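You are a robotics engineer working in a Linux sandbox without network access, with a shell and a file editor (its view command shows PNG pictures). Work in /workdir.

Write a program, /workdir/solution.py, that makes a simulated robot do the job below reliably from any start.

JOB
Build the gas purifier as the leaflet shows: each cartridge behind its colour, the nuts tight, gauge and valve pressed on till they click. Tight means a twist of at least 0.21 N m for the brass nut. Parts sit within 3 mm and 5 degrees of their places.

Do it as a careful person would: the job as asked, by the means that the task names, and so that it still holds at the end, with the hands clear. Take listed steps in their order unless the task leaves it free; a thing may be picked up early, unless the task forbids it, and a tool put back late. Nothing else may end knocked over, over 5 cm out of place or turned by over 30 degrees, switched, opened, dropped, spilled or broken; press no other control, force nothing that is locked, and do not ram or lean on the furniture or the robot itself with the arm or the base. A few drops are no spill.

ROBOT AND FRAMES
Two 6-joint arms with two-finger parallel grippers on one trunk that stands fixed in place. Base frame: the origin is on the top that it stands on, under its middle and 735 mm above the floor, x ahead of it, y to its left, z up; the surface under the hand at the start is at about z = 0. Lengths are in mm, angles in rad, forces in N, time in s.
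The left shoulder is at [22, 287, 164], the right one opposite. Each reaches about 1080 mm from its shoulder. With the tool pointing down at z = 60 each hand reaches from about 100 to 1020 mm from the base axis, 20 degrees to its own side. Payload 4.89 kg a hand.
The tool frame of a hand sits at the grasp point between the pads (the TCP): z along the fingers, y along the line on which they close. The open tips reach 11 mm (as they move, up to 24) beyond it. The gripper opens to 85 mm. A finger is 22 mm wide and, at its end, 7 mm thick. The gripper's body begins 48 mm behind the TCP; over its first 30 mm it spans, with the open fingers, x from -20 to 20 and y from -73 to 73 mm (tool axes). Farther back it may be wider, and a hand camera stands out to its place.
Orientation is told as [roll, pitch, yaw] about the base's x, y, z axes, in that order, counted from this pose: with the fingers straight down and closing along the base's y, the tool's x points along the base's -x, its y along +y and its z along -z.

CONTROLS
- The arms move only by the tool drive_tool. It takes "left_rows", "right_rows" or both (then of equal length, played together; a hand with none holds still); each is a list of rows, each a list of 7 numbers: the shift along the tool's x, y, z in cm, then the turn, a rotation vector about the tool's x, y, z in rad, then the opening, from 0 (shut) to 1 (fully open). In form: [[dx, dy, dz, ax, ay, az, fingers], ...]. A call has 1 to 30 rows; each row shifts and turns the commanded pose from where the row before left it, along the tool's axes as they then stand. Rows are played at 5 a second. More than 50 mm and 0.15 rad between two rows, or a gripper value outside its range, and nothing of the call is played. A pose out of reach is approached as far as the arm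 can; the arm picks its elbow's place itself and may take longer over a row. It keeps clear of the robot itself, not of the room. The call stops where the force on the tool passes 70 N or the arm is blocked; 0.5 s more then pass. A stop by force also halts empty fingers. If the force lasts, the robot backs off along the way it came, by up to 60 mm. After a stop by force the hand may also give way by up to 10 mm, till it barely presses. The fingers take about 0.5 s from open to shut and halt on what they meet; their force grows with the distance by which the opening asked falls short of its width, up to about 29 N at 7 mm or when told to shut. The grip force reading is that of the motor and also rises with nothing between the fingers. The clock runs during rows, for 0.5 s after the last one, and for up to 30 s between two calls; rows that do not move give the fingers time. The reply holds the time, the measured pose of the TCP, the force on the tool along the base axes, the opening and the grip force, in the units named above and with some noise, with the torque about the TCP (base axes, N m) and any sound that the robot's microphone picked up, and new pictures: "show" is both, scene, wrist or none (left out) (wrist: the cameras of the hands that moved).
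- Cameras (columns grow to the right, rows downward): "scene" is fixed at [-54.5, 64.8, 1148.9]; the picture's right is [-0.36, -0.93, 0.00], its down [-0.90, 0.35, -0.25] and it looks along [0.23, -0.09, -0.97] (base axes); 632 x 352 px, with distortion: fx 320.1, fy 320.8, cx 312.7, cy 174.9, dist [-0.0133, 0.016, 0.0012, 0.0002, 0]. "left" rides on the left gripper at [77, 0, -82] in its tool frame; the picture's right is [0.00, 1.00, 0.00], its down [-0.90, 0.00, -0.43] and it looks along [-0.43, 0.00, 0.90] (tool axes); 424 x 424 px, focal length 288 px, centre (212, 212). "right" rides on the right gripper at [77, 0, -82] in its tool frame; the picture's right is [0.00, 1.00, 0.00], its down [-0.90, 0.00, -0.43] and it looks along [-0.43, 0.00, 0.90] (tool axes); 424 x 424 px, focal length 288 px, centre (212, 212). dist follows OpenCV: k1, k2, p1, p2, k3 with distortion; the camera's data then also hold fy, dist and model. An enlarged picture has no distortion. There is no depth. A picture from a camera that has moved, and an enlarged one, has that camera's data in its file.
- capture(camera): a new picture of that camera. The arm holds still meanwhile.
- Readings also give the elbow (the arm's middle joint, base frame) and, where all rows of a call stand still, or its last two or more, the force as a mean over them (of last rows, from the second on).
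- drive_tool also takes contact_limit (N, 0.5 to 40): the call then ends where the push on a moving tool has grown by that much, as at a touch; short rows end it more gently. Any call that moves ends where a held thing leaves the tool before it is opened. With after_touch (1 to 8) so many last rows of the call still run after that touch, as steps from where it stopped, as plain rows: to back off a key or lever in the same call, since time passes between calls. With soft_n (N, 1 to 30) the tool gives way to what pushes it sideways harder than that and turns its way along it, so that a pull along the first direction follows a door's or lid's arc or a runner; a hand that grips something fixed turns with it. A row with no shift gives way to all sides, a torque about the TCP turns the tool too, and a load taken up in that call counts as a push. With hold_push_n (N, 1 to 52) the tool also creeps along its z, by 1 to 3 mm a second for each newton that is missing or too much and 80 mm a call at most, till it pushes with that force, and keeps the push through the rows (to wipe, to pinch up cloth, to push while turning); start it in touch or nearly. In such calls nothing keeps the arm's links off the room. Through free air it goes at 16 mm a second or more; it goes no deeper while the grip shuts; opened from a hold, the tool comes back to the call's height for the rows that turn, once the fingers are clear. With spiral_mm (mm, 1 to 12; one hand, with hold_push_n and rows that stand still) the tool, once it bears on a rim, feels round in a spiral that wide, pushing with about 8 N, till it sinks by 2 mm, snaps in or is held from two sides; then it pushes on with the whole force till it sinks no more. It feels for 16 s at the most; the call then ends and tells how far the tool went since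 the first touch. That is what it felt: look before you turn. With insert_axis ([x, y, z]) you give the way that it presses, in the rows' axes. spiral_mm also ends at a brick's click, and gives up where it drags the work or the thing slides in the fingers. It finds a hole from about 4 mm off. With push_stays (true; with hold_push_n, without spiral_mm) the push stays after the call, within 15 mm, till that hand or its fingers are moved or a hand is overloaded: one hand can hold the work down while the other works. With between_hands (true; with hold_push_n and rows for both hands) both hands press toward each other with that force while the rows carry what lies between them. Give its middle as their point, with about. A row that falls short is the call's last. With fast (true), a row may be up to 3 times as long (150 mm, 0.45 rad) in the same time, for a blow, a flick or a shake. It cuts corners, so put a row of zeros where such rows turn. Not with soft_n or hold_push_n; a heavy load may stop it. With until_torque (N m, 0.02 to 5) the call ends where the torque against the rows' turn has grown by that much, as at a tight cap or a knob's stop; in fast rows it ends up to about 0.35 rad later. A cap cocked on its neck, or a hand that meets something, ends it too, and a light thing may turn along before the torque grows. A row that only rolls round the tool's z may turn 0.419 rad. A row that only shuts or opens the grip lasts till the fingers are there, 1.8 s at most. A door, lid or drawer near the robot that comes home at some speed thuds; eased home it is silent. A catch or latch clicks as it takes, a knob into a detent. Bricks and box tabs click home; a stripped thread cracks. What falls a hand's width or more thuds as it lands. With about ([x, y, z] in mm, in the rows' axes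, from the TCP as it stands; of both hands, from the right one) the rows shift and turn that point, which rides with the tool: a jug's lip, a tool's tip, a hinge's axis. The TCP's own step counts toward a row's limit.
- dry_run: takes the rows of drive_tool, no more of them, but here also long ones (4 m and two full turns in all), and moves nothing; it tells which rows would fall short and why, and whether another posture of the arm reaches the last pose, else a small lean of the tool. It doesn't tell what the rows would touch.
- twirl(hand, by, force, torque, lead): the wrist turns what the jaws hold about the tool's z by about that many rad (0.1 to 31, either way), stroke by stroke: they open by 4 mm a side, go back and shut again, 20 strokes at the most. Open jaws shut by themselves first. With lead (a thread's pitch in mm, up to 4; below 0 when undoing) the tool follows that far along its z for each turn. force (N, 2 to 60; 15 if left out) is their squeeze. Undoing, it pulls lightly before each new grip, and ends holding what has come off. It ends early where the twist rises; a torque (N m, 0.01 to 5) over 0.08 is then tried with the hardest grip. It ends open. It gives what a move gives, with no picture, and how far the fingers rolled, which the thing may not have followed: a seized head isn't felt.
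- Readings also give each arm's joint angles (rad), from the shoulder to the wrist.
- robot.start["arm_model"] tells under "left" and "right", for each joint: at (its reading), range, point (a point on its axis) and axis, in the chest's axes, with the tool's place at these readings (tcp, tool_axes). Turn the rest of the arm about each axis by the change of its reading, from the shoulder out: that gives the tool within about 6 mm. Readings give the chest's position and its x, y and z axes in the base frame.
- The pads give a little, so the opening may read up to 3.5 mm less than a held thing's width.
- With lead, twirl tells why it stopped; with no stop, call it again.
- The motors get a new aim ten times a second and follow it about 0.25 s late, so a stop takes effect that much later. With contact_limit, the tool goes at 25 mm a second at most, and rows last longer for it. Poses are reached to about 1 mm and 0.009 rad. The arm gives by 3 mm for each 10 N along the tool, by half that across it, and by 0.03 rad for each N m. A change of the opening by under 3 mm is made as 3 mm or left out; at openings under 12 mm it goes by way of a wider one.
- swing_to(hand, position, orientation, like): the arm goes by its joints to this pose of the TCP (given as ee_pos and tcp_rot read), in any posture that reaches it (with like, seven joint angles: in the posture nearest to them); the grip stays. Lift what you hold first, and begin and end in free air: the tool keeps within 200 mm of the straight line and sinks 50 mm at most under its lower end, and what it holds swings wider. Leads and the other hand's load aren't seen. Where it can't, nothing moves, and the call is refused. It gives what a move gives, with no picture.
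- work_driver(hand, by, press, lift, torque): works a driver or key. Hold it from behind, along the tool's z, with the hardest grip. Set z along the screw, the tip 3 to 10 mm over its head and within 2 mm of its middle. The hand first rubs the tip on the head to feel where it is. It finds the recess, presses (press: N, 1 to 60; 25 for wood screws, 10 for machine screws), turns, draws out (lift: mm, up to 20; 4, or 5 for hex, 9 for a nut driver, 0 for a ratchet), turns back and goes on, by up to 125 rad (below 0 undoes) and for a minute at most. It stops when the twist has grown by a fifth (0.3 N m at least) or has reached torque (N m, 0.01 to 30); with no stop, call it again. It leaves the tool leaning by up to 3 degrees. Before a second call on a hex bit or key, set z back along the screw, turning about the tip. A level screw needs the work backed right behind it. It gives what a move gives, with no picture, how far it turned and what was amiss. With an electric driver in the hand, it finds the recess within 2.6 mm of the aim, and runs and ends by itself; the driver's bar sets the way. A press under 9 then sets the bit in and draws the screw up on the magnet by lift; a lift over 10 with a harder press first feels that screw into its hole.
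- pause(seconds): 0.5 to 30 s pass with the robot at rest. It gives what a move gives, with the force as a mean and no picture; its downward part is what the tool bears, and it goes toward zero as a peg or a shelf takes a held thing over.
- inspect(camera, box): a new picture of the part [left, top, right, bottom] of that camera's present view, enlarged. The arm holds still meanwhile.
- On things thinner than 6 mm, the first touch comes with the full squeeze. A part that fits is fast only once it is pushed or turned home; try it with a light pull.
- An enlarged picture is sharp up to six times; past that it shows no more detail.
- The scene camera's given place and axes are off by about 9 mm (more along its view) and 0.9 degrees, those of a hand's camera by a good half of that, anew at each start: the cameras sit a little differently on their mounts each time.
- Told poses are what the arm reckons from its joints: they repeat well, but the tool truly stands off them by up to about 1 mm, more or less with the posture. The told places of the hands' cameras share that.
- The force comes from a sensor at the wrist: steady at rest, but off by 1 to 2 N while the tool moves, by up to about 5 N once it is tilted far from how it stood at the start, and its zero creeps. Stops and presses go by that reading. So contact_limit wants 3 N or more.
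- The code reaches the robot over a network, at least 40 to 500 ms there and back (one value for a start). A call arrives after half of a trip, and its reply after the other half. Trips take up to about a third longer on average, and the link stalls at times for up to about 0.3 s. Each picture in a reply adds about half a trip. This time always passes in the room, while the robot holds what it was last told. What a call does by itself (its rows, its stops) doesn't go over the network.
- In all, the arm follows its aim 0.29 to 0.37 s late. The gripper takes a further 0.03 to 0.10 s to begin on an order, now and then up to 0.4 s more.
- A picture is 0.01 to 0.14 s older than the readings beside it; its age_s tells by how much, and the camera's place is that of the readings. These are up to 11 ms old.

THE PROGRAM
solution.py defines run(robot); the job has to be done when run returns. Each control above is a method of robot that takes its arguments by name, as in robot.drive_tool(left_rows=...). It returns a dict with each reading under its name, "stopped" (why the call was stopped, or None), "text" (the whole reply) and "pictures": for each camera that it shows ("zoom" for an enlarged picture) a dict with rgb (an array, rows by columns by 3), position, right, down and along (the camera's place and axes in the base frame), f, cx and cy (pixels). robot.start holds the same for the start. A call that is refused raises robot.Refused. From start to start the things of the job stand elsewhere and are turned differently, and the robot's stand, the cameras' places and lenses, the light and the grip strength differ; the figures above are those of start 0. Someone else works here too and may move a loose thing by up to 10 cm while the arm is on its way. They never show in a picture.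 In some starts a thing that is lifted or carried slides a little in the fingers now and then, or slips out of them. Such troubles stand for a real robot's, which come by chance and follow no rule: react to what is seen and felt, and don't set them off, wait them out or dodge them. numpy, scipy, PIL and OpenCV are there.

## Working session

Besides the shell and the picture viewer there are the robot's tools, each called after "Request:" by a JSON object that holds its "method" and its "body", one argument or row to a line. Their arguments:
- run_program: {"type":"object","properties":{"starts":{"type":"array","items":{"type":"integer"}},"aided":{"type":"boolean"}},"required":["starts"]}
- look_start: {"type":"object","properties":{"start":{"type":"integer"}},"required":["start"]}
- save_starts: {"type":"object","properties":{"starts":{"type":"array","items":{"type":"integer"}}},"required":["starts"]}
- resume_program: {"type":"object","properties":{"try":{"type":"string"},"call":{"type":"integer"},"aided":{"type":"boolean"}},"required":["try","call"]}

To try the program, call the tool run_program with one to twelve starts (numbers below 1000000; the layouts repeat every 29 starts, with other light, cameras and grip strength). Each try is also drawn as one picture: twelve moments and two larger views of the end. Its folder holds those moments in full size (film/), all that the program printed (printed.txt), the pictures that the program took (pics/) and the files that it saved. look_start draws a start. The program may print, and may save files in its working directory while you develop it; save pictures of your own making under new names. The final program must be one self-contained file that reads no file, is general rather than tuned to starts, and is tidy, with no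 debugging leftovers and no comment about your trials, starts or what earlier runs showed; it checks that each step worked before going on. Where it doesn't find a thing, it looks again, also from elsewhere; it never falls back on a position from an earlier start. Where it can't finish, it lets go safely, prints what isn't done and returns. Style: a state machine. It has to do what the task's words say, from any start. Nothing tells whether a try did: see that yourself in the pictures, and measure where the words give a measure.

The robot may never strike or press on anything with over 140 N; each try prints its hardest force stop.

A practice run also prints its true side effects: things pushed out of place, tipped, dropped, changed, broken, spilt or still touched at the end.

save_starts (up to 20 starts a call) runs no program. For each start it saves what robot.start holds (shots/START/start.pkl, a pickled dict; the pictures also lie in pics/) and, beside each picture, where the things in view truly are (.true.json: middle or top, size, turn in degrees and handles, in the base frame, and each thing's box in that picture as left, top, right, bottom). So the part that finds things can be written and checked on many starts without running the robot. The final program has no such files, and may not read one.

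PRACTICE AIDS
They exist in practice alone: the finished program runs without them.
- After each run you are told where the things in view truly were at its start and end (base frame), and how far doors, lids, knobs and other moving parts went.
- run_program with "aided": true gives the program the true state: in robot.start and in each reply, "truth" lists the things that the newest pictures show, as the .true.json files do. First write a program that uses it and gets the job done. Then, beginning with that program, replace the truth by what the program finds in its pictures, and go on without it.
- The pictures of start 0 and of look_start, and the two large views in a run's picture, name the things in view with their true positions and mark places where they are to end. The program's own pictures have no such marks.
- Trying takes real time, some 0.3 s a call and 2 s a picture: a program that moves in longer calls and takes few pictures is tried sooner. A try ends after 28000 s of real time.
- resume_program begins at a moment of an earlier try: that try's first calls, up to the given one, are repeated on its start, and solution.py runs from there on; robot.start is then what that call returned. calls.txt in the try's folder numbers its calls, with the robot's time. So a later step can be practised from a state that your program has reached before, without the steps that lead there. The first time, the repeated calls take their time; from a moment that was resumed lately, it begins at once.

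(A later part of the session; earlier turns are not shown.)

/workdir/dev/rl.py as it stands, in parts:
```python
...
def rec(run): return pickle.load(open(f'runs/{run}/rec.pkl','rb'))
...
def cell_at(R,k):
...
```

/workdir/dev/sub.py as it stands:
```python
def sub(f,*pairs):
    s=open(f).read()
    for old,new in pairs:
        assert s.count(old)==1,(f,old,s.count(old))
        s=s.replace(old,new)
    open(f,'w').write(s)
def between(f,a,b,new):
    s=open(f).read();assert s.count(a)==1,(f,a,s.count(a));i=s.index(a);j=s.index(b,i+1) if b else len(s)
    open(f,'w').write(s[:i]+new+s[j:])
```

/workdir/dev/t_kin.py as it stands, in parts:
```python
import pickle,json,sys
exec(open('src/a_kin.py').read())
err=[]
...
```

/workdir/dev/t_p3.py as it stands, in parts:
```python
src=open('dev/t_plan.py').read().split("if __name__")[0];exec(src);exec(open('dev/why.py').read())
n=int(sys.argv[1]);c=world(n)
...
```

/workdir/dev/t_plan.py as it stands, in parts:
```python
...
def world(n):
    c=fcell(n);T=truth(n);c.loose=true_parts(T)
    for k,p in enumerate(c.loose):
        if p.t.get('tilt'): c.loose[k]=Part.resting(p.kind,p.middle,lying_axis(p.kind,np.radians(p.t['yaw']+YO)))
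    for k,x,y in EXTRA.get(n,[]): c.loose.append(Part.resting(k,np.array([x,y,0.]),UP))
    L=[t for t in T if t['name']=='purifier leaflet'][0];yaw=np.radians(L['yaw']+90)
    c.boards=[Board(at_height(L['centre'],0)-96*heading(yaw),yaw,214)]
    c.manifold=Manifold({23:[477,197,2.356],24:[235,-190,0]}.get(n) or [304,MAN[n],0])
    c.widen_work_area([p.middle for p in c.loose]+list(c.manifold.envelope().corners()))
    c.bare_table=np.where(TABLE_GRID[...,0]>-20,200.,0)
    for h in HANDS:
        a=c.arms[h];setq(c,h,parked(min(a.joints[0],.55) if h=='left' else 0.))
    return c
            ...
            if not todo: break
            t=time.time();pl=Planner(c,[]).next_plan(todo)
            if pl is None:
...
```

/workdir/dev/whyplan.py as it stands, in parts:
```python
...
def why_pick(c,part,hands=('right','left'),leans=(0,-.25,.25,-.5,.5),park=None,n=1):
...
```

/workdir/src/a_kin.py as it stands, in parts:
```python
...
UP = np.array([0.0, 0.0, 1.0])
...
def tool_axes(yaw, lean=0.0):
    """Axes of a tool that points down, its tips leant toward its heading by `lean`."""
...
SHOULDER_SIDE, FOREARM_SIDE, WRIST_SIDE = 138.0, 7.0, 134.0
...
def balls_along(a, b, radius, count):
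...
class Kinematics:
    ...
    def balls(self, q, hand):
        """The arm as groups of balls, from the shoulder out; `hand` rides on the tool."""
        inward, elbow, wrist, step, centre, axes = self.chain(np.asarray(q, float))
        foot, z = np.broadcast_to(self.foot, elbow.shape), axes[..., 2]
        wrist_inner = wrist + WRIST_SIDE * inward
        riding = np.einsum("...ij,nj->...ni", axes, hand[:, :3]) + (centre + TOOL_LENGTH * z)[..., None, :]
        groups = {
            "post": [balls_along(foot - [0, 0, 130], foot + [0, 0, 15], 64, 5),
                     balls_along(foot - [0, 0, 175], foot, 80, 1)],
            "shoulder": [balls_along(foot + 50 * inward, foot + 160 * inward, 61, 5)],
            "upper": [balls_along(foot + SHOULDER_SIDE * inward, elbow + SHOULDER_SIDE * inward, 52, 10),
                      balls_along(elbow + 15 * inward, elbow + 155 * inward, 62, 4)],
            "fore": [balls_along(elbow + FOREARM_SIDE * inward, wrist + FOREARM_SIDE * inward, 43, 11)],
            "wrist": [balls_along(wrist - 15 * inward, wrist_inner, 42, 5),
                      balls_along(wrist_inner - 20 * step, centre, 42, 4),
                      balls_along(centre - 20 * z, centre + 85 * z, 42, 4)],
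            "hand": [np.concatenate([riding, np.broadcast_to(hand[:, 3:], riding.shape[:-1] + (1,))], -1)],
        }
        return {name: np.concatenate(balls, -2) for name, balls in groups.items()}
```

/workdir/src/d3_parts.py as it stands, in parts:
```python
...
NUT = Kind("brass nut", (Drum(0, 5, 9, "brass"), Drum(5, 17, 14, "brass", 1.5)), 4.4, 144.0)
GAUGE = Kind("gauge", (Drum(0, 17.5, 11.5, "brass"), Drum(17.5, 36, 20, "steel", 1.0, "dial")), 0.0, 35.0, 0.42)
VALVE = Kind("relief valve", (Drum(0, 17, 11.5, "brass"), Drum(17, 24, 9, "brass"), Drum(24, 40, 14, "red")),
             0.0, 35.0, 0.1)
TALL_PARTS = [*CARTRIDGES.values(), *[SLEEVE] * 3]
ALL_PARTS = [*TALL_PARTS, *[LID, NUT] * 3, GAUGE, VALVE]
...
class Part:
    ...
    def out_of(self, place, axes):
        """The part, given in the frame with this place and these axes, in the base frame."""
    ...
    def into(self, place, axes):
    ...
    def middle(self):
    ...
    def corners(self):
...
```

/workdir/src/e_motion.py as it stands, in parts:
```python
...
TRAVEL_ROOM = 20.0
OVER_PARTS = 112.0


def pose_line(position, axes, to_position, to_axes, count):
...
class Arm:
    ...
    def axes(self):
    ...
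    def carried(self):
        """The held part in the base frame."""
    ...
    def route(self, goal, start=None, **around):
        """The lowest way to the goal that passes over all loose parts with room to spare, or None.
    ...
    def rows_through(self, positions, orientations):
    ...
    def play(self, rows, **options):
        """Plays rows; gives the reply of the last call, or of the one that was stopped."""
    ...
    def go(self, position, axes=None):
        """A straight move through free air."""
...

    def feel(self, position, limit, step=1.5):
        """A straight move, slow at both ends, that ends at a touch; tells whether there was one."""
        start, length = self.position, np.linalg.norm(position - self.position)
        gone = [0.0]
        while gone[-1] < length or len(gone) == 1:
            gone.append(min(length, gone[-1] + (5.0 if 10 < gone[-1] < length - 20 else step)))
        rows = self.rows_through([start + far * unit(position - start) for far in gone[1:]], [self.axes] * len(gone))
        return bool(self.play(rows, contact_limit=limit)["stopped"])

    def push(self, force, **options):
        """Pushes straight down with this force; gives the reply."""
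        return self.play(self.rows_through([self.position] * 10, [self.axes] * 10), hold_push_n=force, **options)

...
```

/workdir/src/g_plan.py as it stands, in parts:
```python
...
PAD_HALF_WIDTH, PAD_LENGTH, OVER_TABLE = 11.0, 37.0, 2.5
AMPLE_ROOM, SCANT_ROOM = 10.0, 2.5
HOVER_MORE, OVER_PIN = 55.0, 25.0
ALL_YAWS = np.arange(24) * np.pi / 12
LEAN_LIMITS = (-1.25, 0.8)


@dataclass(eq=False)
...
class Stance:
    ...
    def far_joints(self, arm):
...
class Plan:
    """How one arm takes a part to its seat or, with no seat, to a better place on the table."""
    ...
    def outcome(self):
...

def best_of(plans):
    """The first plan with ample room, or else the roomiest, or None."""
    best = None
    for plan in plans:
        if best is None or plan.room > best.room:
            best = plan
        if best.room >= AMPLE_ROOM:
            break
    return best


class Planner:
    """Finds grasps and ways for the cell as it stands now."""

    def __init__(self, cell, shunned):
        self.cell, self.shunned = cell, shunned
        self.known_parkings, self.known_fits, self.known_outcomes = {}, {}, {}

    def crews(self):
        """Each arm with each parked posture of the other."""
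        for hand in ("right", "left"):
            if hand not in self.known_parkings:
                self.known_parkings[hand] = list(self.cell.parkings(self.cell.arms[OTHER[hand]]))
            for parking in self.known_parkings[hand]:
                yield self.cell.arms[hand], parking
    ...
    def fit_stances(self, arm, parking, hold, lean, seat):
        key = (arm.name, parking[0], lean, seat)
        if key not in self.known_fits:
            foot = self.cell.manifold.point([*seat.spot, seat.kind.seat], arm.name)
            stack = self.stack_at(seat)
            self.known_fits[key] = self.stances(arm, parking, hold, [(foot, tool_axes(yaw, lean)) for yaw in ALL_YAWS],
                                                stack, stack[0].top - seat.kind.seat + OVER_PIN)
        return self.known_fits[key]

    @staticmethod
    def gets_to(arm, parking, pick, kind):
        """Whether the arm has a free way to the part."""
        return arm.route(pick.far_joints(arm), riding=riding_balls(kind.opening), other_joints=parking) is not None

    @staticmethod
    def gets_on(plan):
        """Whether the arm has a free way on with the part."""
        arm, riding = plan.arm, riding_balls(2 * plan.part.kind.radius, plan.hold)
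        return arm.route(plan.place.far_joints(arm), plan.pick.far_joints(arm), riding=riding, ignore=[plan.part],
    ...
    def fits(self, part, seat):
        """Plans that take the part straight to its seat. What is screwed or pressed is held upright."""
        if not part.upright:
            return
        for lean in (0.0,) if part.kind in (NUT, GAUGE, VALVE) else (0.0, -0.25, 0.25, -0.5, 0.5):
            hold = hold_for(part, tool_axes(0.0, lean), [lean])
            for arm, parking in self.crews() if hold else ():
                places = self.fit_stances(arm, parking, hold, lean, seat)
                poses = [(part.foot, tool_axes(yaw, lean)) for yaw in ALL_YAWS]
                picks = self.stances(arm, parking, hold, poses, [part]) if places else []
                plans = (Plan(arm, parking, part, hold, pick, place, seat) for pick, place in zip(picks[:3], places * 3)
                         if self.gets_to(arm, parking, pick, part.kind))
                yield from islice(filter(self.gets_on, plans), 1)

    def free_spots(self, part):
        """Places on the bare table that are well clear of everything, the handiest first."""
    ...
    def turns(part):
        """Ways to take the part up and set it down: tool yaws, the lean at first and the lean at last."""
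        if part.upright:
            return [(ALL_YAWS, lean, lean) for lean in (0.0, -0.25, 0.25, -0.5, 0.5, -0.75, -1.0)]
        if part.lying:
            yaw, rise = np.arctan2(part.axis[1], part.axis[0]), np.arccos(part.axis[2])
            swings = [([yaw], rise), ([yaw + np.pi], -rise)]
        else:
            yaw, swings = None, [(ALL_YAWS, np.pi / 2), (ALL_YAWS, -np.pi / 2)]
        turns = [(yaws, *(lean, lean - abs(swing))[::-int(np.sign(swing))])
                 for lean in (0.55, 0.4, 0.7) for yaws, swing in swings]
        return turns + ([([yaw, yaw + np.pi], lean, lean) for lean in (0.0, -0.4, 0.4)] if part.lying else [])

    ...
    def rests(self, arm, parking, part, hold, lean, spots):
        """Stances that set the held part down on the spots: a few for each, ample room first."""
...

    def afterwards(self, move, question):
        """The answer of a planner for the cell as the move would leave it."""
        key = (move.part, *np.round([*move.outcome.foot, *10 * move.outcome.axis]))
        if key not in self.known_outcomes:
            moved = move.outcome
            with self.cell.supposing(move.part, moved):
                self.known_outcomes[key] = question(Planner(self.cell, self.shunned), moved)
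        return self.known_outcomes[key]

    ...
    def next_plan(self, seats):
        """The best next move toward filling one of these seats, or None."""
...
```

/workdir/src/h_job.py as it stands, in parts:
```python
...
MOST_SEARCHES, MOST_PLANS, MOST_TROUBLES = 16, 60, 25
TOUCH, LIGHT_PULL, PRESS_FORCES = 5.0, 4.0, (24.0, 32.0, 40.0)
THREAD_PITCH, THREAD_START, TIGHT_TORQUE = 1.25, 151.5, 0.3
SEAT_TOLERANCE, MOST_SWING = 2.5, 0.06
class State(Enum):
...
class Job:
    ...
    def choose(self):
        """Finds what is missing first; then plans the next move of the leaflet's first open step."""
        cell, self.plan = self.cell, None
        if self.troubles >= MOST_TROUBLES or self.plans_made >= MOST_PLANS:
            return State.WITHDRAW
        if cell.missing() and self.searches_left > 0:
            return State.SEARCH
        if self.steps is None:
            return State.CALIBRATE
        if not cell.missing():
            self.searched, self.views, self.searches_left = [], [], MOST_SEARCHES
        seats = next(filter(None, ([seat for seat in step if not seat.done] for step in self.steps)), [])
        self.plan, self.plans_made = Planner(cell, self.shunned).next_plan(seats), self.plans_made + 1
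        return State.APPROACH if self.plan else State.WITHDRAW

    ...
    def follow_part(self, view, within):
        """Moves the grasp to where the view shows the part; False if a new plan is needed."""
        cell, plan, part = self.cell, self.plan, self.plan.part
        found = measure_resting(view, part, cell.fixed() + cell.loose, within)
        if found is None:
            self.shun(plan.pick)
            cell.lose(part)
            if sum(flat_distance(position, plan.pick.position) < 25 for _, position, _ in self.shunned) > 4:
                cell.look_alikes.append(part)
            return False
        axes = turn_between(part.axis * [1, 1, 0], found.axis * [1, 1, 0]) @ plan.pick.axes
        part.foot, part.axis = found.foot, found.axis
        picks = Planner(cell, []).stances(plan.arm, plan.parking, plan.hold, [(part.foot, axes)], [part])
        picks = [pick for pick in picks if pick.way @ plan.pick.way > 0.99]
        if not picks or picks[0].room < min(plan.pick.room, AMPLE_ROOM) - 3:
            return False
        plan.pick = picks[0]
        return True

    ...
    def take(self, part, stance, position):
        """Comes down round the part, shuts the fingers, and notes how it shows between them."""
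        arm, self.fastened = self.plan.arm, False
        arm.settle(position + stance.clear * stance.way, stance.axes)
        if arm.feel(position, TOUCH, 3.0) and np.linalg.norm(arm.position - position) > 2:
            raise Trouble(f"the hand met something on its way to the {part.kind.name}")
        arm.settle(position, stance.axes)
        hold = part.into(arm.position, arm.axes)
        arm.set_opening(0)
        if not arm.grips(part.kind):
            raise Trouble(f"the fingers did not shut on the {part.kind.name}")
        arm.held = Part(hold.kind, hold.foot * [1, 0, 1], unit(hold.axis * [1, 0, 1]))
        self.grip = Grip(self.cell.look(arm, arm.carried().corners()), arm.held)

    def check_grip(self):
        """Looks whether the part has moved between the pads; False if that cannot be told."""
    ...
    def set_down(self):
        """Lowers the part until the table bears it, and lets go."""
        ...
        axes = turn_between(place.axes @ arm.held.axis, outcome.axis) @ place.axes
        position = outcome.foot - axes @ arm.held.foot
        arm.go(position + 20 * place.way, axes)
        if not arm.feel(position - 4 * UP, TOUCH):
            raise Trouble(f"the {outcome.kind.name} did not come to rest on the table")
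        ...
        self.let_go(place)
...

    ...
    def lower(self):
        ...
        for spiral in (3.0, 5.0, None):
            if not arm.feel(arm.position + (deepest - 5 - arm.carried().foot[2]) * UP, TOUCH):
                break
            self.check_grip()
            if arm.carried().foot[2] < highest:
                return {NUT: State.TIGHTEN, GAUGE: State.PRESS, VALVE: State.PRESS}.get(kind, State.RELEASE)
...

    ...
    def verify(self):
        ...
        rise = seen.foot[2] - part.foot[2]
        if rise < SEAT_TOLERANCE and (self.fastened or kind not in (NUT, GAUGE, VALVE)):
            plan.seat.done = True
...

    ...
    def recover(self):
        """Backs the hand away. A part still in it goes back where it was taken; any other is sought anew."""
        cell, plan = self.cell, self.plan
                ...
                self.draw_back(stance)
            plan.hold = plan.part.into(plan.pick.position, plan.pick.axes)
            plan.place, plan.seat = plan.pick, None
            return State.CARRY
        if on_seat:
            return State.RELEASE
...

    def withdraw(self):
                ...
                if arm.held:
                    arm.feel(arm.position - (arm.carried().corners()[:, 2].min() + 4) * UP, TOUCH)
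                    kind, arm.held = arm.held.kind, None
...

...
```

```bash
cd /workdir && grep -l "left the tool" runs/*/log.txt runs/*/printed.txt runs/*/calls.txt 2>/dev/null; grep -h -B4 -A10 "left the tool" runs/*/log.txt | cut -c1-230 | head -120; grep -c "grasp>CARRY" runs/*/log.txt
```

```text
runs/023_start8/log.txt
runs/024_start23/log.txt
       s132 measure_resting d[0.9, 0.0, 0.0] ax[0.0, 0.0, 0.0] sh0.90 err [-0.4, 0.0, -0.5] tilt 0 | err [0.5, 0.0, -0.5] tilt 0
       s133 measure_resting d[-0.3, 0.1, 0.0] ax[0.0, 0.0, 0.0] sh0.36 err [0.5, 0.0, -0.5] tilt 0 | err [0.3, 0.1, -0.5] tilt 0
463 t1192 s132 approach>GRASP cpu0 nut[319.3, -339.9, 0.0]
       s134 measure_held d[0.7, -0.2, 0.7] ax[-0.046, 0.012, -0.001] sh0.59 err [-0.4, 0.5, -0.3] tilt 0 | err [-0.1, 0.3, 0.3] tilt 0
     474 drive_tool 1208.1 stopped in row 3 (right hand): the held thing left the tool; the commanded pose is now the measured one []
468 t1198 grasp TROUBLE the brass nut slipped out of the fingers
474 t1208 s135 recover>CHOOSE cpu0 
477 t1212 s135 choose>SEARCH cpu0 
477 t1212 s135 search>CHOOSE cpu1 target [319.0, -340.0, 25.0] last nut[321.4, -340.0, 0.0] missing []
481 t1220 s137 choose>APPROACH cpu0 #28 nut[321.4, -340.0, 0.0] right park 0.41 pick z[0.0, 0.0, -1.0] r39/36 -> (0.0, -80.0)
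       s137 measure_resting d[-0.5, -0.0, 0.0] ax[0.0, 0.0, 0.0] sh0.89 err [0.4, 0.0, -0.5] tilt 0 | err [-0.1, -0.0, -0.5] tilt 0
       s138 measure_resting None sh0.35 err [-0.1, -0.0, -0.5] tilt 0 | 
481 t1220 s137 approach>CHOOSE cpu0 nut[320.9, -340.0, 0.0] lost [] last nut[321.4, -340.0, 0.0]
487 t1225 s140 choose>APPROACH cpu0 #29 nut[321.4, -340.0, 0.0] right park 0.41 pick z[0.0, 0.0, -1.0] r39/36 -> (0.0, -80.0)
       s140 measure_resting d[-0.6, -0.2, 0.0] ax[0.0, 0.0, 0.0] sh0.90 err [0.4, 0.0, -0.5] tilt 0 | err [-0.2, -0.2, -0.5] tilt 0
--
       s39 measure_resting d[0.0, 0.2, 0.0] ax[0.0, 0.0, 0.0] sh0.61 err [-0.7, -0.2, 0.0] tilt 0 | err [-0.6, 0.1, 0.0] tilt 0
       s40 measure_resting d[0.0, -0.2, 0.0] ax[0.0, 0.0, 0.0] sh0.62 err [-0.6, 0.1, 0.0] tilt 0 | err [-0.6, -0.1, 0.0] tilt 0
120 t235 s39 approach>GRASP cpu0 sleeve[367.4, -251.1, 0.0]
125 t241 s41 grasp>CARRY cpu0 sleeve[0.3, 0.0, 90.3][0.002, 0.0, -1.0] open 46.2
     135 drive_tool 255.4 stopped in row 12 (right hand): the held thing left the tool; the commanded pose is now the measured one ['heard: thud']
134 t252 carry TROUBLE the sleeve slipped out of the fingers
     137 drive_tool 257.5  ['heard: thud, thud']
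135 t255 s42 recover>CHOOSE cpu0 
137 t258 s42 choose>SEARCH cpu0 
     138 drive_tool 259.4  ['heard: thud']
137 t258 s42 search>CHOOSE cpu0 target [422.0, 108.0, 25.0] last valve[693.8, 470.3, 11.5][-0.0, -0.995, 0.1] missing ['sleeve']
139 t259 s43 choose>SEARCH cpu0 
139 t259 s43 search>CHOOSE cpu0 target [422.0, 108.0, 25.0] last valve[693.8, 470.3, 11.5][-0.0, -0.995, 0.1] missing ['sleeve']
141 t263 s44 choose>SEARCH cpu0 
141 t263 s44 search>CHOOSE cpu0 target [288.0, 168.0, 25.0] last valve[693.8, 470.3, 11.5][-0.0, -0.995, 0.1] missing ['sleeve']
runs/016_start116/log.txt:0
runs/016_start117/log.txt:0
runs/016_start118/log.txt:0
runs/016_start119/log.txt:0
runs/016_start120/log.txt:0
runs/016_start121/log.txt:0
runs/016_start122/log.txt:0
runs/016_start123/log.txt:0
runs/016_start125/log.txt:0
runs/016_start126/log.txt:0
runs/017_start2/log.txt:0
runs/018_start2/log.txt:0
runs/019_start8/log.txt:0
runs/020_start8/log.txt:0
runs/021_start8/log.txt:0
runs/022_start8/log.txt:0
runs/023_start27/log.txt:17
runs/023_start8/log.txt:17
runs/024_start15/log.txt:0
runs/024_start19/log.txt:9
runs/024_start2/log.txt:16
runs/024_start20/log.txt:5
runs/024_start21/log.txt:15
runs/024_start22/log.txt:9
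runs/024_start23/log.txt:6
runs/024_start24/log.txt:0
runs/024_start7/log.txt:2
runs/024_start9/log.txt:18
runs/025_start0/log.txt:0
runs/026_start0/log.txt:19
runs/026_start1/log.txt:16
runs/026_start15/log.txt:5
runs/026_start19/log.txt:18
runs/026_start20/log.txt:17
runs/026_start22/log.txt:13
runs/026_start24/log.txt:0
runs/026_start3/log.txt:14
runs/026_start4/log.txt:18
runs/026_start7/log.txt:18
runs/027_start22/log.txt:0
runs/027_start24/log.txt:0
runs/027_start7/log.txt:0
```

```bash
cd /workdir && ls runs/024_start23 runs/024_start23/film | head -40; grep -n -A40 "left the tool" runs/024_start23/log.txt | cut -c1-200 | tail -32; sed -n '130,138p' runs/024_start23/calls.txt | cut -c1-200
```

```text
runs/024_start23:
calls.txt
film
film.png
log.txt
pics
printed.txt
rec.pkl
solution.py

runs/024_start23/film:
00_0s.png
01_24s.png
02_69s.png
03_105s.png
04_133s.png
05_159s.png
06_179s.png
07_217s.png
08_255s.png
09_310s.png
10_375s.png
11_442s.png
60-141 t263 s44 choose>SEARCH cpu0 
61-141 t263 s44 search>CHOOSE cpu0 target [288.0, 168.0, 25.0] last valve[693.8, 470.3, 11.5][-0.0, -0.995, 0.1] missing ['sleeve']
62-143 t268 s45 choose>SEARCH cpu0 
63-143 t268 s45 search>CHOOSE cpu1 target [320.0, -24.0, 25.0] last valve[693.8, 470.3, 11.5][-0.0, -0.995, 0.1] missing ['sleeve']
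64-146 t277 s46 choose>SEARCH cpu0 
65-146 t277 s46 search>CHOOSE cpu0 target [576.0, 40.0, 25.0] last valve[693.8, 470.3, 11.5][-0.0, -0.995, 0.1] missing ['sleeve']
66-148 t280 s47 choose>SEARCH cpu0 
67-148 t280 s47 search>CHOOSE cpu1 target [448.0, -120.0, 25.0] last valve[693.8, 470.3, 11.5][-0.0, -0.995, 0.1] missing ['sleeve']
68-150 t283 s48 choose>SEARCH cpu0 
69-150 t283 s48 search>CHOOSE cpu0 target [448.0, 360.0, 25.0] last valve[693.8, 470.3, 11.5][-0.0, -0.995, 0.1] missing ['sleeve']
70-152 t289 s49 choose>SEARCH cpu0 
71-152 t289 s49 search>CHOOSE cpu1 target [160.0, 104.0, 25.0] last valve[693.8, 470.3, 11.5][-0.0, -0.995, 0.1] missing ['sleeve']
72-154 t294 s50 choose>SEARCH cpu0 
73-154 t294 s50 search>CHOOSE cpu1 target [672.0, 296.0, 25.0] last valve[693.8, 470.3, 11.5][-0.0, -0.995, 0.1] missing ['sleeve']
74-157 t307 s51 choose>SEARCH cpu0 
75-157 t307 s51 search>CHOOSE cpu0 target [640.0, -120.0, 25.0] last valve[693.8, 470.3, 11.5][-0.0, -0.995, 0.1] missing ['sleeve']
76-159 t310 s52 choose>SEARCH cpu0 
77-159 t310 s52 search>CHOOSE cpu1 target [224.0, -152.0, 25.0] last valve[693.8, 470.3, 11.5][-0.0, -0.995, 0.1] missing ['sleeve']
78-161 t314 s53 choose>SEARCH cpu0 
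79-161 t314 s53 search>CHOOSE cpu0 target [768.0, 8.0, 25.0] last valve[693.8, 470.3, 11.5][-0.0, -0.995, 0.1] missing ['sleeve']
80-163 t320 s54 choose>SEARCH cpu0 
81-163 t320 s54 search>CHOOSE cpu1 target [160.0, 360.0, 25.0] last valve[693.8, 470.3, 11.5][-0.0, -0.995, 0.1] missing ['sleeve']
82-165 t325 s55 choose>SEARCH cpu0 
83-165 t325 s55 search>CHOOSE cpu1 target [544.0, 392.0, 25.0] last valve[693.8, 470.3, 11.5][-0.0, -0.995, 0.1] missing ['sleeve']
84-168 t333 s56 choose>SEARCH cpu0 
85-168 t333 s56 search>CHOOSE cpu1 target [320.0, -248.0, 25.0] last valve[693.8, 470.3, 11.5][-0.0, -0.995, 0.1] missing ['sleeve']
86-170 t340 s57 choose>SEARCH cpu0 
87-170 t340 s57 search>CHOOSE cpu1 target [64.0, 8.0, 25.0] last valve[693.8, 470.3, 11.5][-0.0, -0.995, 0.1] missing ['sleeve']
88-172 t346 s58 choose>APPROACH cpu1 #21 sleeve[388.3, -102.3, 0.0] right park -0.06 pick z[0.0, 0.0, -1.0] r110/17 -> (0.0, 80.0)
89-       s58 measure_resting d[-11.5, -13.0, 0.0] ax[0.0, 0.0, 0.0] sh0.66 err [11.3, 13.7, 0.0] tilt 0 | err [-0.1, 0.6, 0.0] tilt 0
90-       s59 measure_resting d[0.2, -0.0, 0.0] ax[0.0, 0.0, 0.0] sh0.61 err [-0.1, 0.6, 0.0] tilt 0 | err [0.0, 0.6, 0.0] tilt 0
91-172 t346 s58 approach>GRASP cpu0 sleeve[377.0, -115.4, 0.0]
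130 248.3 s drive_tool
131 249.2 s drive_tool
132 250.8 s drive_tool
133 250.9 s inspect
134 252.4 s drive_tool
135 255.4 s drive_tool
136 256.6 s drive_tool
137 257.5 s drive_tool
138 259.4 s drive_tool
```

View /workdir/runs/024_start23/film.png

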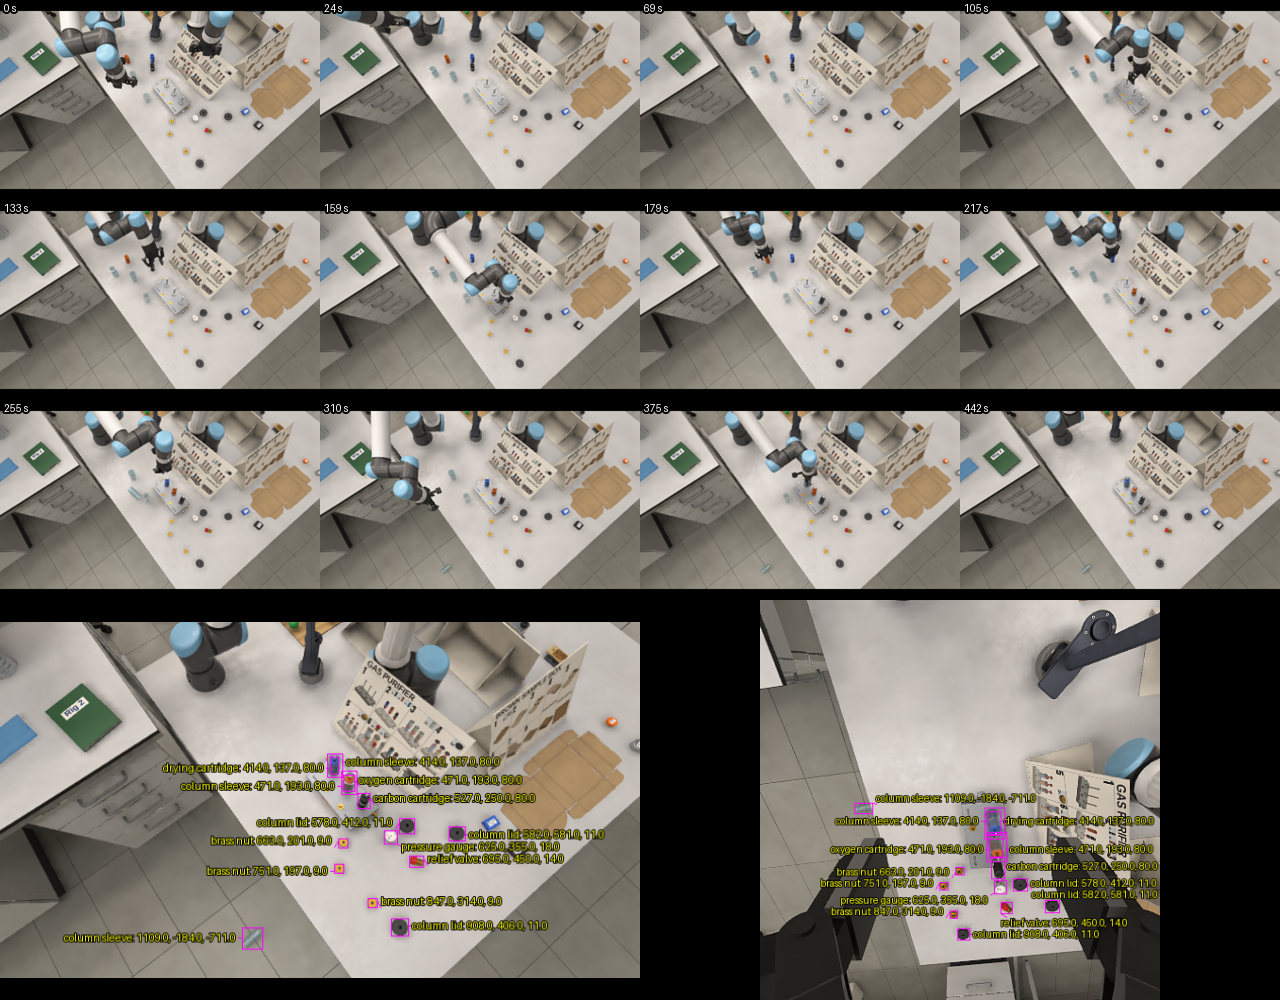

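```bash
cd /workdir && cat > /tmp/p.py <<'EOF'
import sys;sys.path.insert(0,'dev')
from sub import *
between('src/e_motion.py','    def feel(self','    def push(self','''    def feel(self, way, expected, beyond, step=1.5):
        """Moves along `way` until a touch, slowly near the `expected` distance; tells whether there was one."""
        gone = [step]
        while gone[-1] < expected + beyond:
            gone.append(gone[-1] + (5.0 if 10 < gone[-1] < expected - 15 else step))
        gone[-1] = max(expected + beyond, 0.0)
        rows = self.rows_through([self.position + far * way for far in gone], [self.axes] * len(gone))
        return bool(self.play(rows, contact_limit=TOUCH)["stopped"])

''')
sub('src/e_motion.py',('OVER_PARTS = 112.0\n','OVER_PARTS = 112.0\nTOUCH = 5.0\n'))
sub('src/a_kin.py',('balls_along(foot + 50 * inward, foot + 160 * inward, 61, 5)','balls_along(foot + 50 * inward, foot + SHOULDER_SIDE * inward, 61, 5)'))
sub('src/h_job.py',
('TOUCH, LIGHT_PULL, PRESS_FORCES = 5.0, 4.0, (24.0, 32.0, 40.0)','FEEL_BEYOND, LIGHT_PULL, PRESS_FORCES = 14.0, 4.0, (24.0, 32.0, 40.0)'),
('''        if arm.feel(position, TOUCH, 3.0) and np.linalg.norm(arm.position - position) > 2:''',
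 '''        if arm.feel(-stance.way, stance.clear, 0.0, 3.0) and np.linalg.norm(arm.position - position) > 2:'''),
('''        position = outcome.foot - axes @ arm.held.foot
        arm.go(position + 20 * place.way, axes)
        if not arm.feel(position - 4 * UP, TOUCH):''','''        arm.go(outcome.foot - axes @ arm.held.foot + 15 * place.way, axes)
        if not arm.feel(-place.way, 15.0, FEEL_BEYOND):'''),
('''            if not arm.feel(arm.position + (deepest - 5 - arm.carried().foot[2]) * UP, TOUCH):
                break
            self.check_grip()
            if arm.carried().foot[2] < highest:''','''            if not arm.feel(-UP, arm.carried().foot[2] - deepest, FEEL_BEYOND):
                break
            self.check_grip()
            if min(arm.carried().foot[2], self.grip.held.out_of(arm.position, arm.axes).foot[2]) < highest:'''),
('''                    arm.feel(arm.position - (arm.carried().corners()[:, 2].min() + 4) * UP, TOUCH)''',
 '''                    arm.feel(-UP, arm.carried().corners()[:, 2].min(), FEEL_BEYOND)'''),
('''            plan.hold = plan.part.into(plan.pick.position, plan.pick.axes)
            plan.place, plan.seat = plan.pick, None
            return State.CARRY
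''','''            self.plan = Planner(cell, self.shunned).put_back(plan)
            return State.CARRY if self.plan else State.WITHDRAW
'''),
('A part still in it goes back where it was taken; any other is sought anew.','A part still in it goes back on the table; any other is sought anew.'),
('''        if rise < SEAT_TOLERANCE and (self.fastened or kind not in (NUT, GAUGE, VALVE)):''',
 '''        if rise < SEAT_TOLERANCE + 1.5 if self.fastened else rise < SEAT_TOLERANCE and kind not in FASTENERS:'''),
)
sub('src/d3_parts.py',('TALL_PARTS = [','FASTENERS = (NUT, GAUGE, VALVE)\nTALL_PARTS = ['))
sub('src/g_plan.py',
('for lean in (0.0,) if part.kind in (NUT, GAUGE, VALVE) else','for lean in (0.0,) if part.kind in FASTENERS else'),
('''    def afterwards(self''','''    def put_back(self, plan):
        """A plan that sets the part in the hand down as it rested before, on its old place or a free one, or None."""
        arm, part, pick = plan.arm, plan.part, plan.pick
        hold, lean = part.into(pick.position, pick.axes), -np.arcsin(pick.axes[2, 0])
        for place in islice(self.rests(arm, plan.parking, part, hold, lean, [part.middle] + self.free_spots(part)), 30):
            if arm.route(place.far_joints(arm)) is not None:
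                return Plan(arm, plan.parking, part, hold, pick, place)
        return None

    def afterwards(self'''))
sub('dev/t_plan.py',('24:[235,-190,0]','24:[254,-220,0]'))
EOF
python3 /tmp/p.py; cat > /tmp/q.py <<'EOF'
exec(open('dev/rl.py').read());exec(open('dev/whyplan.py').read())
R=rec('026_start22');c=cell_at(R,len(R['states'])-1)
print([(p.kind.name,p.middle.round()) for p in c.loose],R['states'][-1]['shunned'] and len(R['states'][-1]['shunned']))
p=[p for p in c.loose if p.kind is NUT][0]
why_pick(c,p,('right',),(0,-.25,-.5,-.75,-1.0,-1.2,.25,.5,.75),n=2)
EOF
python3 /tmp/q.py; tail -12 runs/026_start22/log.txt | cut -c1-200
```

```text
[('brass nut', array([ 158., -366.,    8.])), ('relief valve', array([ 436., -396.,   14.])), ('gauge', array([ 306., -380.,   18.]))] 1
right 0 []
right -0.25 [(-523, np.float64(5.5), [(-105, 'hand', 1, 'own shoulder'), (-101, 'wrist', 12, 'own shoulder')])]
right -0.5 [(-87, np.float64(1.05), [(-14, 'hand', 2, 'own shoulder'), (-13, 'wrist', 5, 'own upper')]), (-124, np.float64(0.79), [(-25, 'hand', 2, 'own shoulder'), (-6, 'hand', 2, 'own post')])]
right -0.75 [(2, np.float64(0.52), [(4, 'hand', 2, 'own shoulder'), (12, 'hand', 40, 'own post')]), (-29, np.float64(0.26), [(-6, 'hand', 2, 'own shoulder'), (12, 'hand', 40, 'own post')])]
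right -1.0 [(-3, np.float64(0.52), [(-3, 'wrist', 10, 'lid'), (2, 'wrist', 10, 'sleeve')]), (-7, np.float64(0.26), [(12, 'hand', 40, 'own post'), (21, 'hand', 0, 'gauge')])]
right -1.2 [(3, np.float64(0.26), [(3, 'hand', 0, 'gauge'), (9, 'wrist', 12, 'gauge')]), (-6, np.float64(0.52), [(-6, 'wrist', 7, 'lid'), (-1, 'wrist', 7, 'sleeve')])]
right 0.25 [(-523, np.float64(2.36), [(-105, 'hand', 1, 'own shoulder'), (-101, 'wrist', 12, 'own shoulder')])]
right 0.5 [(-35, np.float64(3.67), [(2, 'wrist', 5, 'own upper'), (12, 'hand', 40, 'own post')]), (-49, np.float64(3.4), [(4, 'wrist', 5, 'own upper'), (11, 'hand', 0, 'own shoulder')])]
right 0.75 [(2, np.float64(3.67), [(10, 'hand', 2, 'Box'), (12, 'hand', 40, 'own post')]), (-29, np.float64(3.4), [(6, 'hand', 2, 'gauge'), (12, 'hand', 40, 'own post')])]
     406 twirl 1040.2 the twist at the wrist rose to the torque asked for ['fingers rolled: 3.473', 'strokes: 4']
394 t862 s111 tighten>RELEASE cpu0 
406 t1040 s111 release>VERIFY cpu0 
       s111 measure_seated d[-0.1, -0.1, 0.8] ax[0.0, 0.0, 0.0] sh0.67 err [0.1, -0.7, -0.4] tilt 0 | err [-0.1, -0.8, 0.4] tilt 0
408 t1043 s111 verify>CHOOSE cpu0 
410 t1044 s112 choose>APPROACH cpu4 #15 nut[160.0, -366.6, 0.0] right park 0.54 pick z[-0.59, -0.34, -0.73] r4/22 -> nut[380.0, -320.0, 0.0]
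       s112 measure_resting d[-1.0, 0.8, 0.0] ax[0.0, 0.0, 0.0] sh0.10 err [0.0, -0.6, -0.5] tilt 0 | err [-1.0, 0.2, -0.5] tilt 0
       s113 measure_resting d[-0.5, 0.2, 0.0] ax[0.0, 0.0, 0.0] sh0.64 err [-1.0, 0.2, -0.5] tilt 0 | err [-1.5, 0.4, -0.5] tilt 0
410 t1044 s112 approach>CHOOSE cpu1 nut[158.5, -365.6, 0.0] lost [] last gauge[306.5, -379.5, 0.0]
416 t1056 s114 choose>WITHDRAW cpu3 
416 t1056 s114 withdraw>DONE cpu0 
rss 282 cpu 118
```

```bash
cd /workdir && cat > /tmp/q.py <<'EOF'
exec(open('dev/rl.py').read());exec(open('dev/whyplan.py').read())
R=rec('026_start22');c=cell_at(R,len(R['states'])-1)
p=[p for p in c.loose if p.kind is NUT][0]
ALL_YAWS=np.arange(96)*np.pi/48
why_pick(c,p,('right',),(-.6,-.7,-.8,-.9,-1.0,-1.1,-1.2,.6,.7,.8),n=2)
print(c.manifold.values)
EOF
python3 /tmp/q.py | sed 's/np.float64//g'; cat dev/t_dry.py | head -50
```

```text
right -0.6 [(-58, (0.85), [(-10, 'hand', 2, 'own shoulder'), (8, 'hand', 2, 'own post')]), (-60, (0.79), [(-12, 'hand', 2, 'own shoulder'), (8, 'hand', 2, 'own post')])]
right -0.7 [(-11, (0.59), [(-2, 'hand', 2, 'own shoulder'), (12, 'hand', 40, 'own post')]), (-19, (0.65), [(-1, 'hand', 2, 'own shoulder'), (12, 'hand', 40, 'own post')])]
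right -0.8 [(5, (0.52), [(11, 'hand', 2, 'own shoulder'), (12, 'hand', 40, 'own post')]), (1, (0.46), [(9, 'hand', 2, 'own shoulder'), (12, 'hand', 40, 'own post')])]
right -0.9 [(8, (0.46), [(12, 'hand', 40, 'own post'), (17, 'wrist', 10, 'lid')]), (6, (0.52), [(6, 'wrist', 10, 'lid'), (12, 'hand', 40, 'own post')])]
right -1.0 [(11, (0.46), [(11, 'wrist', 10, 'lid'), (12, 'hand', 40, 'own post')]), (11, (0.39), [(12, 'hand', 40, 'own post'), (24, 'wrist', 10, 'lid')])]
right -1.1 [(16, (0.39), [(12, 'hand', 40, 'own post'), (19, 'hand', 7, 'gauge')]), (10, (0.46), [(10, 'wrist', 7, 'lid'), (12, 'hand', 40, 'own post')])]
right -1.2 [(10, (0.39), [(10, 'hand', 7, 'gauge'), (12, 'hand', 40, 'own post')]), (9, (0.46), [(9, 'wrist', 7, 'lid'), (10, 'hand', 7, 'gauge')])]
right 0.6 [(-12, (3.67), [(12, 'hand', 40, 'own post'), (19, 'wrist', 5, 'own upper')]), (-16, (3.6), [(12, 'hand', 40, 'own post'), (19, 'wrist', 5, 'own upper')])]
right 0.7 [(-1, (3.67), [(12, 'hand', 40, 'own post'), (14, 'hand', 2, 'Box')]), (-5, (3.6), [(12, 'hand', 40, 'own post'), (20, 'hand', 2, 'Box')])]
right 0.8 [(5, (3.67), [(6, 'hand', 2, 'Box'), (12, 'hand', 40, 'own post')]), (1, (3.6), [(12, 'hand', 40, 'own post'), (14, 'hand', 2, 'Box')])]
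[ 3.04155190e+02 -1.20423598e+02 -5.27685434e-04]
exec(open('dev/off.py').read())
import re,collections
D=pickle.load(open('runs/025_start0/dry.pkl','rb'));c=fcell(0)
print(collections.Counter(re.sub(r'[-\d.]+','#',d['t'])[:150] for d in D).most_common(8))
def pairs(arm,q):
    g=arm.hull(q,riding_balls(50.));out={}
    H=g['hand'];G=dict(fore=g['fore'][4:],w1=g['wrist'][:5],w2=g['wrist'][5:9],w3=g['wrist'][9:],body=H[:2],cam=H[2:4],kn=H[4:12],fing=H[12:])
    T=dict(post=g['post'][:5],flange=g['post'][5:],sh=g['shoulder'],up=g['upper'][:10])
    for a,A in G.items():
        for b,B in T.items():
            if a=='fore' and b in('sh','up'): continue
            out[a+'-'+b]=(np.linalg.norm(A[:,None,:3]-B[None,:,:3],axis=-1)-A[:,None,3]-B[None,:,3]).min()
        for k,t in enumerate(MAST[:3]): out[a+f'-mast{k}']=(t.distance(A[:,:3])-A[:,3]).min()
    return out
ok=collections.defaultdict(list);bad=collections.defaultdict(list)
for d in D:
    arm=c.arms[d['hand']];m=re.search(r'row (\d+): ([^;]*); short by ([\d.]+) mm and ([\d.]+)',d['t'])
    if m and int(m[1])!=d['n']: continue
    p=d['p']+(float(m[3])*d['away'] if m else 0)
    o=pairs(arm,arm.kinematics.inverse(p,d['ax']));k=min(o,key=o.get)
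    d['o']=o;d['bad']=bool(m);d['short']=m and float(m[3])
    (bad if m else ok)[k].append(round(o[k]))
for k in sorted(set(ok)|set(bad)): print(k,'OK',sorted(ok[k])[:8],len(ok[k]),'| EDGE',sorted(bad[k])[::-1][:22],len(bad[k]))
print()
from scipy.optimize import minimize
S=[d for d in D if 'o' in d]
def geo(d):
    arm=c.arms[d['hand']];p=d['p']+(d['short']*d['away'] if d['bad'] else 0);q=arm.kinematics.inverse(p,d['ax'])
    g=arm.hull(q,riding_balls(50.));return p,d['ax'][:,2],g
G=[geo(d) for d in S]
def capsule_gaps(z0,z1,r):
    out=[]
    for (p,z,g),d in zip(G,S):
        A=p+np.linspace(z0,z1,12)[:,None]*z
        f=lambda B:(np.linalg.norm(A[:,None]-B[None,:,:3],axis=-1)-B[None,:,3]).min()-r
        out.append([f(g['post'][:5]),f(g['post'][5:]),f(g['shoulder']),f(g['upper'][:10]),*[t.distance(A).min()-r for t in MAST[:3]],d['o']['w2-up']])
    return np.array(out)
bad=np.array([d['bad'] for d in S]);names=['post','flange','sh','up','m0','m1','m2','w2up']
for z0,z1,r in((-130,-40,55),(-130,-20,55),(-130,0,55)):
    X=capsule_gaps(z0,z1,r);print(z0,z1,r)
    for k,n in enumerate(names):
        sel=X.argmin(1)==k
        print('  ',n,'OK',np.sort(X[~bad,k]).round().astype(int)[:7].tolist(),'EDGE',np.sort(X[bad&sel,k])[::-1].round().astype(int)[:24].tolist())
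```

```bash
cd /workdir && cat > /tmp/p.py <<'EOF'
import sys;sys.path.insert(0,'dev')
from sub import *
sub('src/g_plan.py',
('AMPLE_ROOM, SCANT_ROOM = 10.0, 2.5','AMPLE_ROOM, FAIR_ROOM, SCANT_ROOM = 10.0, 6.0, 2.5'),
('''ALL_YAWS = np.arange(24) * np.pi / 12
LEAN_LIMITS = (-1.25, 0.8)
''','''ALL_YAWS = np.arange(24) * np.pi / 12
FITTING_LEANS = (0.0, -0.25, 0.25, -0.5, 0.5)
STEEP_LEANS, MORE_LEANS = (-0.75, -1.0), (-0.9, -1.1, -1.2, -0.65, 0.65, 0.8)
'''),
('''    """Finds grasps and ways for the cell as it stands now."""

    def __init__(self, cell, shunned):
        self.cell, self.shunned = cell, shunned
''','''    """Finds grasps and ways for the cell as it stands now; a thorough one tries more turns of the tool."""

    def __init__(self, cell, shunned, thorough=False):
        self.cell, self.shunned = cell, shunned
        self.yaws = np.arange(72) * np.pi / 36 if thorough else ALL_YAWS
        self.leans = FITTING_LEANS + STEEP_LEANS + (MORE_LEANS if thorough else ())
'''),
('[(foot, tool_axes(yaw, lean)) for yaw in ALL_YAWS],','[(foot, tool_axes(yaw, lean)) for yaw in self.yaws],'),
('else (0.0, -0.25, 0.25, -0.5, 0.5):','else FITTING_LEANS:'),
('poses = [(part.foot, tool_axes(yaw, lean)) for yaw in ALL_YAWS]','poses = [(part.foot, tool_axes(yaw, lean)) for yaw in self.yaws]'),
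('''    @staticmethod
    def turns(part):''','''    def turns(self, part):'''),
('[(ALL_YAWS, lean, lean) for lean in (0.0, -0.25, 0.25, -0.5, 0.5, -0.75, -1.0)]','[(self.yaws, lean, lean) for lean in self.leans]'),
('[(ALL_YAWS, np.pi / 2), (ALL_YAWS, -np.pi / 2)]','[(self.yaws, np.pi / 2), (self.yaws, -np.pi / 2)]'),
)
sub('src/h_job.py',
('''        self.plan, self.plans_made = Planner(cell, self.shunned).next_plan(seats), self.plans_made + 1
''','''        plans = (Planner(cell, self.shunned, thorough).next_plan(seats) for thorough in (False, True))
        self.plan, self.plans_made = best_of(filter(None, plans), FAIR_ROOM), self.plans_made + 1
'''),
('picks[0].room < min(plan.pick.room, AMPLE_ROOM) - 3:','picks[0].room < min(plan.pick.room - 2, FAIR_ROOM):'))
sub('src/g_plan.py',('''def best_of(plans):
    """The first plan with ample room, or else the roomiest, or None."""''','''def best_of(plans, enough=AMPLE_ROOM):
    """The first plan with enough room, or else the roomiest, or None."""'''),('if best.room >= AMPLE_ROOM:','if best.room >= enough:'))
sub('dev/t_plan.py',('pl=Planner(c,[]).next_plan(todo)','pl=best_of(filter(None,(Planner(c,[],th).next_plan(todo) for th in (False,True))),FAIR_ROOM)'))
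EOF
python3 /tmp/p.py; (python3 dev/t_plan.py 24 22 5 6 10 11 12 13 > /tmp/o1.txt 2>&1 & python3 dev/t_plan.py 15 14 16 17 18 25 26 28 > /tmp/o2.txt 2>&1; wait); cat /tmp/o1.txt /tmp/o2.txt
```

```text
24 18s lid(328,-223)R 0.25 r24/30; bras(165,-522)R -1.00>-1.00(360,-360) r27/13; bras(215,-424)R -0.50>-0.50(360,-440) r20/25; bras(291,-395)R 0.25>0.25(340,-420) r19/37; reli(363,-528)R -0.25>-0.25(380,-480) r29/40; reli(380,-480)R 0.00 r40/6
22 17s lid(70,-195)R -0.25 r40/27; bras(243,-310)R -0.25>-0.25(100,-120) r27/29; reli(435,-395)R 0.00>0.00(440,-420) r40/40 9s; reli(440,-420)R 0.40>-1.07(340,-360) r12/25
5 6s lid(192,-342)R -0.50 r31/28; bras(192,-257)R -0.25>-0.25(340,-320) r40/40
6 15s slee(237,516)R -0.50 r26/19; lid(233,-446)R -0.50 r31/40; lid(63,-252)R -0.50 r40/35; bras(170,-216)R -0.25>-0.25(100,-120) r40/33
10 12s carb(111,17)R -0.25 r11/34; lid(45,-246)R -0.50 r35/28; bras(206,-335)R -0.50>-0.50(420,-440) r27/40; bras(272,-331)R -0.25>-0.25(420,-440) r40/32; bras(142,-230)R -0.25>-0.25(100,-120) r40/33
11 19s lid(194,-456)R -0.50 r32/40; lid(157,-304)R -0.50 r16/35; bras(230,-318)R -0.25>-0.25(320,-320) r40/40; bras(191,-207)R -0.25>-0.25(160,-160) r40/40
12 8s lid(287,-502)R -0.25 r40/28; bras(299,-413)R -0.25>-0.25(340,-460) r40/40; bras(181,-372)R 0.50>0.50(340,-440) r27/40; bras(218,-255)R -0.25>-0.25(100,-120) r40/33
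13 8s lid(203,-299)R -0.25 r38/27; bras(111,-286)R -0.50>-0.50(120,-140) r37/34; reli(286,-377)R -0.25>-0.25(360,-360) r40/40
15 13s lid(241,-524)R -0.25 r29/28; bras(197,-368)R -0.50>-0.50(360,-420) r25/34; bras(136,-324)R 0.50>0.50(100,-120) r14/22
14 15s lid(236,-312)R -0.25 r29/27; lid(251,-525)R -0.25 r40/28; bras(173,-278)R 0.25>0.25(120,-120) r19/26; bras(172,-385)R -0.75>-0.75(320,-520) r22/28; bras(94,-227)R -0.25>-0.25(100,-120) r27/33; reli(376,-405)R 0.55>-0.92(380,-400) r40/40
16 8s slee(318,425)R -0.25 r40/28; bras(286,-340)R -0.25>-0.25(380,-320) r25/40; bras(111,-217)R -0.25>-0.25(100,-120) r40/33
17 10s slee(313,464)R -0.25 r40/28; lid(118,-299)R -0.50 r17/40; lid(129,-216)R -0.25 r40/28; bras(240,-361)R -0.25>-0.25(360,-400) r28/40; bras(282,-296)R -0.25>-0.25(360,-360) r26/40
18 14s lid(158,-314)R -0.50 r40/28; lid(231,-407)R -0.50 r26/35; bras(309,-432)R -0.25>-0.25(380,-300) r40/37; bras(126,-210)R -0.25>-0.25(80,-140) r26/40; bras(177,-192)R -0.25>-0.25(100,-120) r30/33; reli(415,-393)R -0.92>0.55(400,-420) r11/40
25 11s lid(46,-252)R -0.50 r29/35; bras(225,-423)R -0.50>-0.50(360,-460) r40/40; bras(226,-321)R -0.25>-0.25(360,-460) r29/40; bras(173,-236)R -0.25>-0.25(100,-120) r37/33
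26 10s slee(413,398)R -0.25 r40/40; lid(154,-186)R -0.25 r40/40; bras(155,-337)R 0.50>0.50(140,-160) r31/28; bras(228,-281)R -0.25>-0.25(140,-160) r32/40; reli(333,-371)R -0.92>0.55(360,-380) r23/40
28 9s lid(191,-377)R -0.50 r24/35; bras(236,-485)R -0.25>-0.25(320,-560) r28/40; bras(234,-317)R -0.25>-0.25(120,-140) r31/40
```

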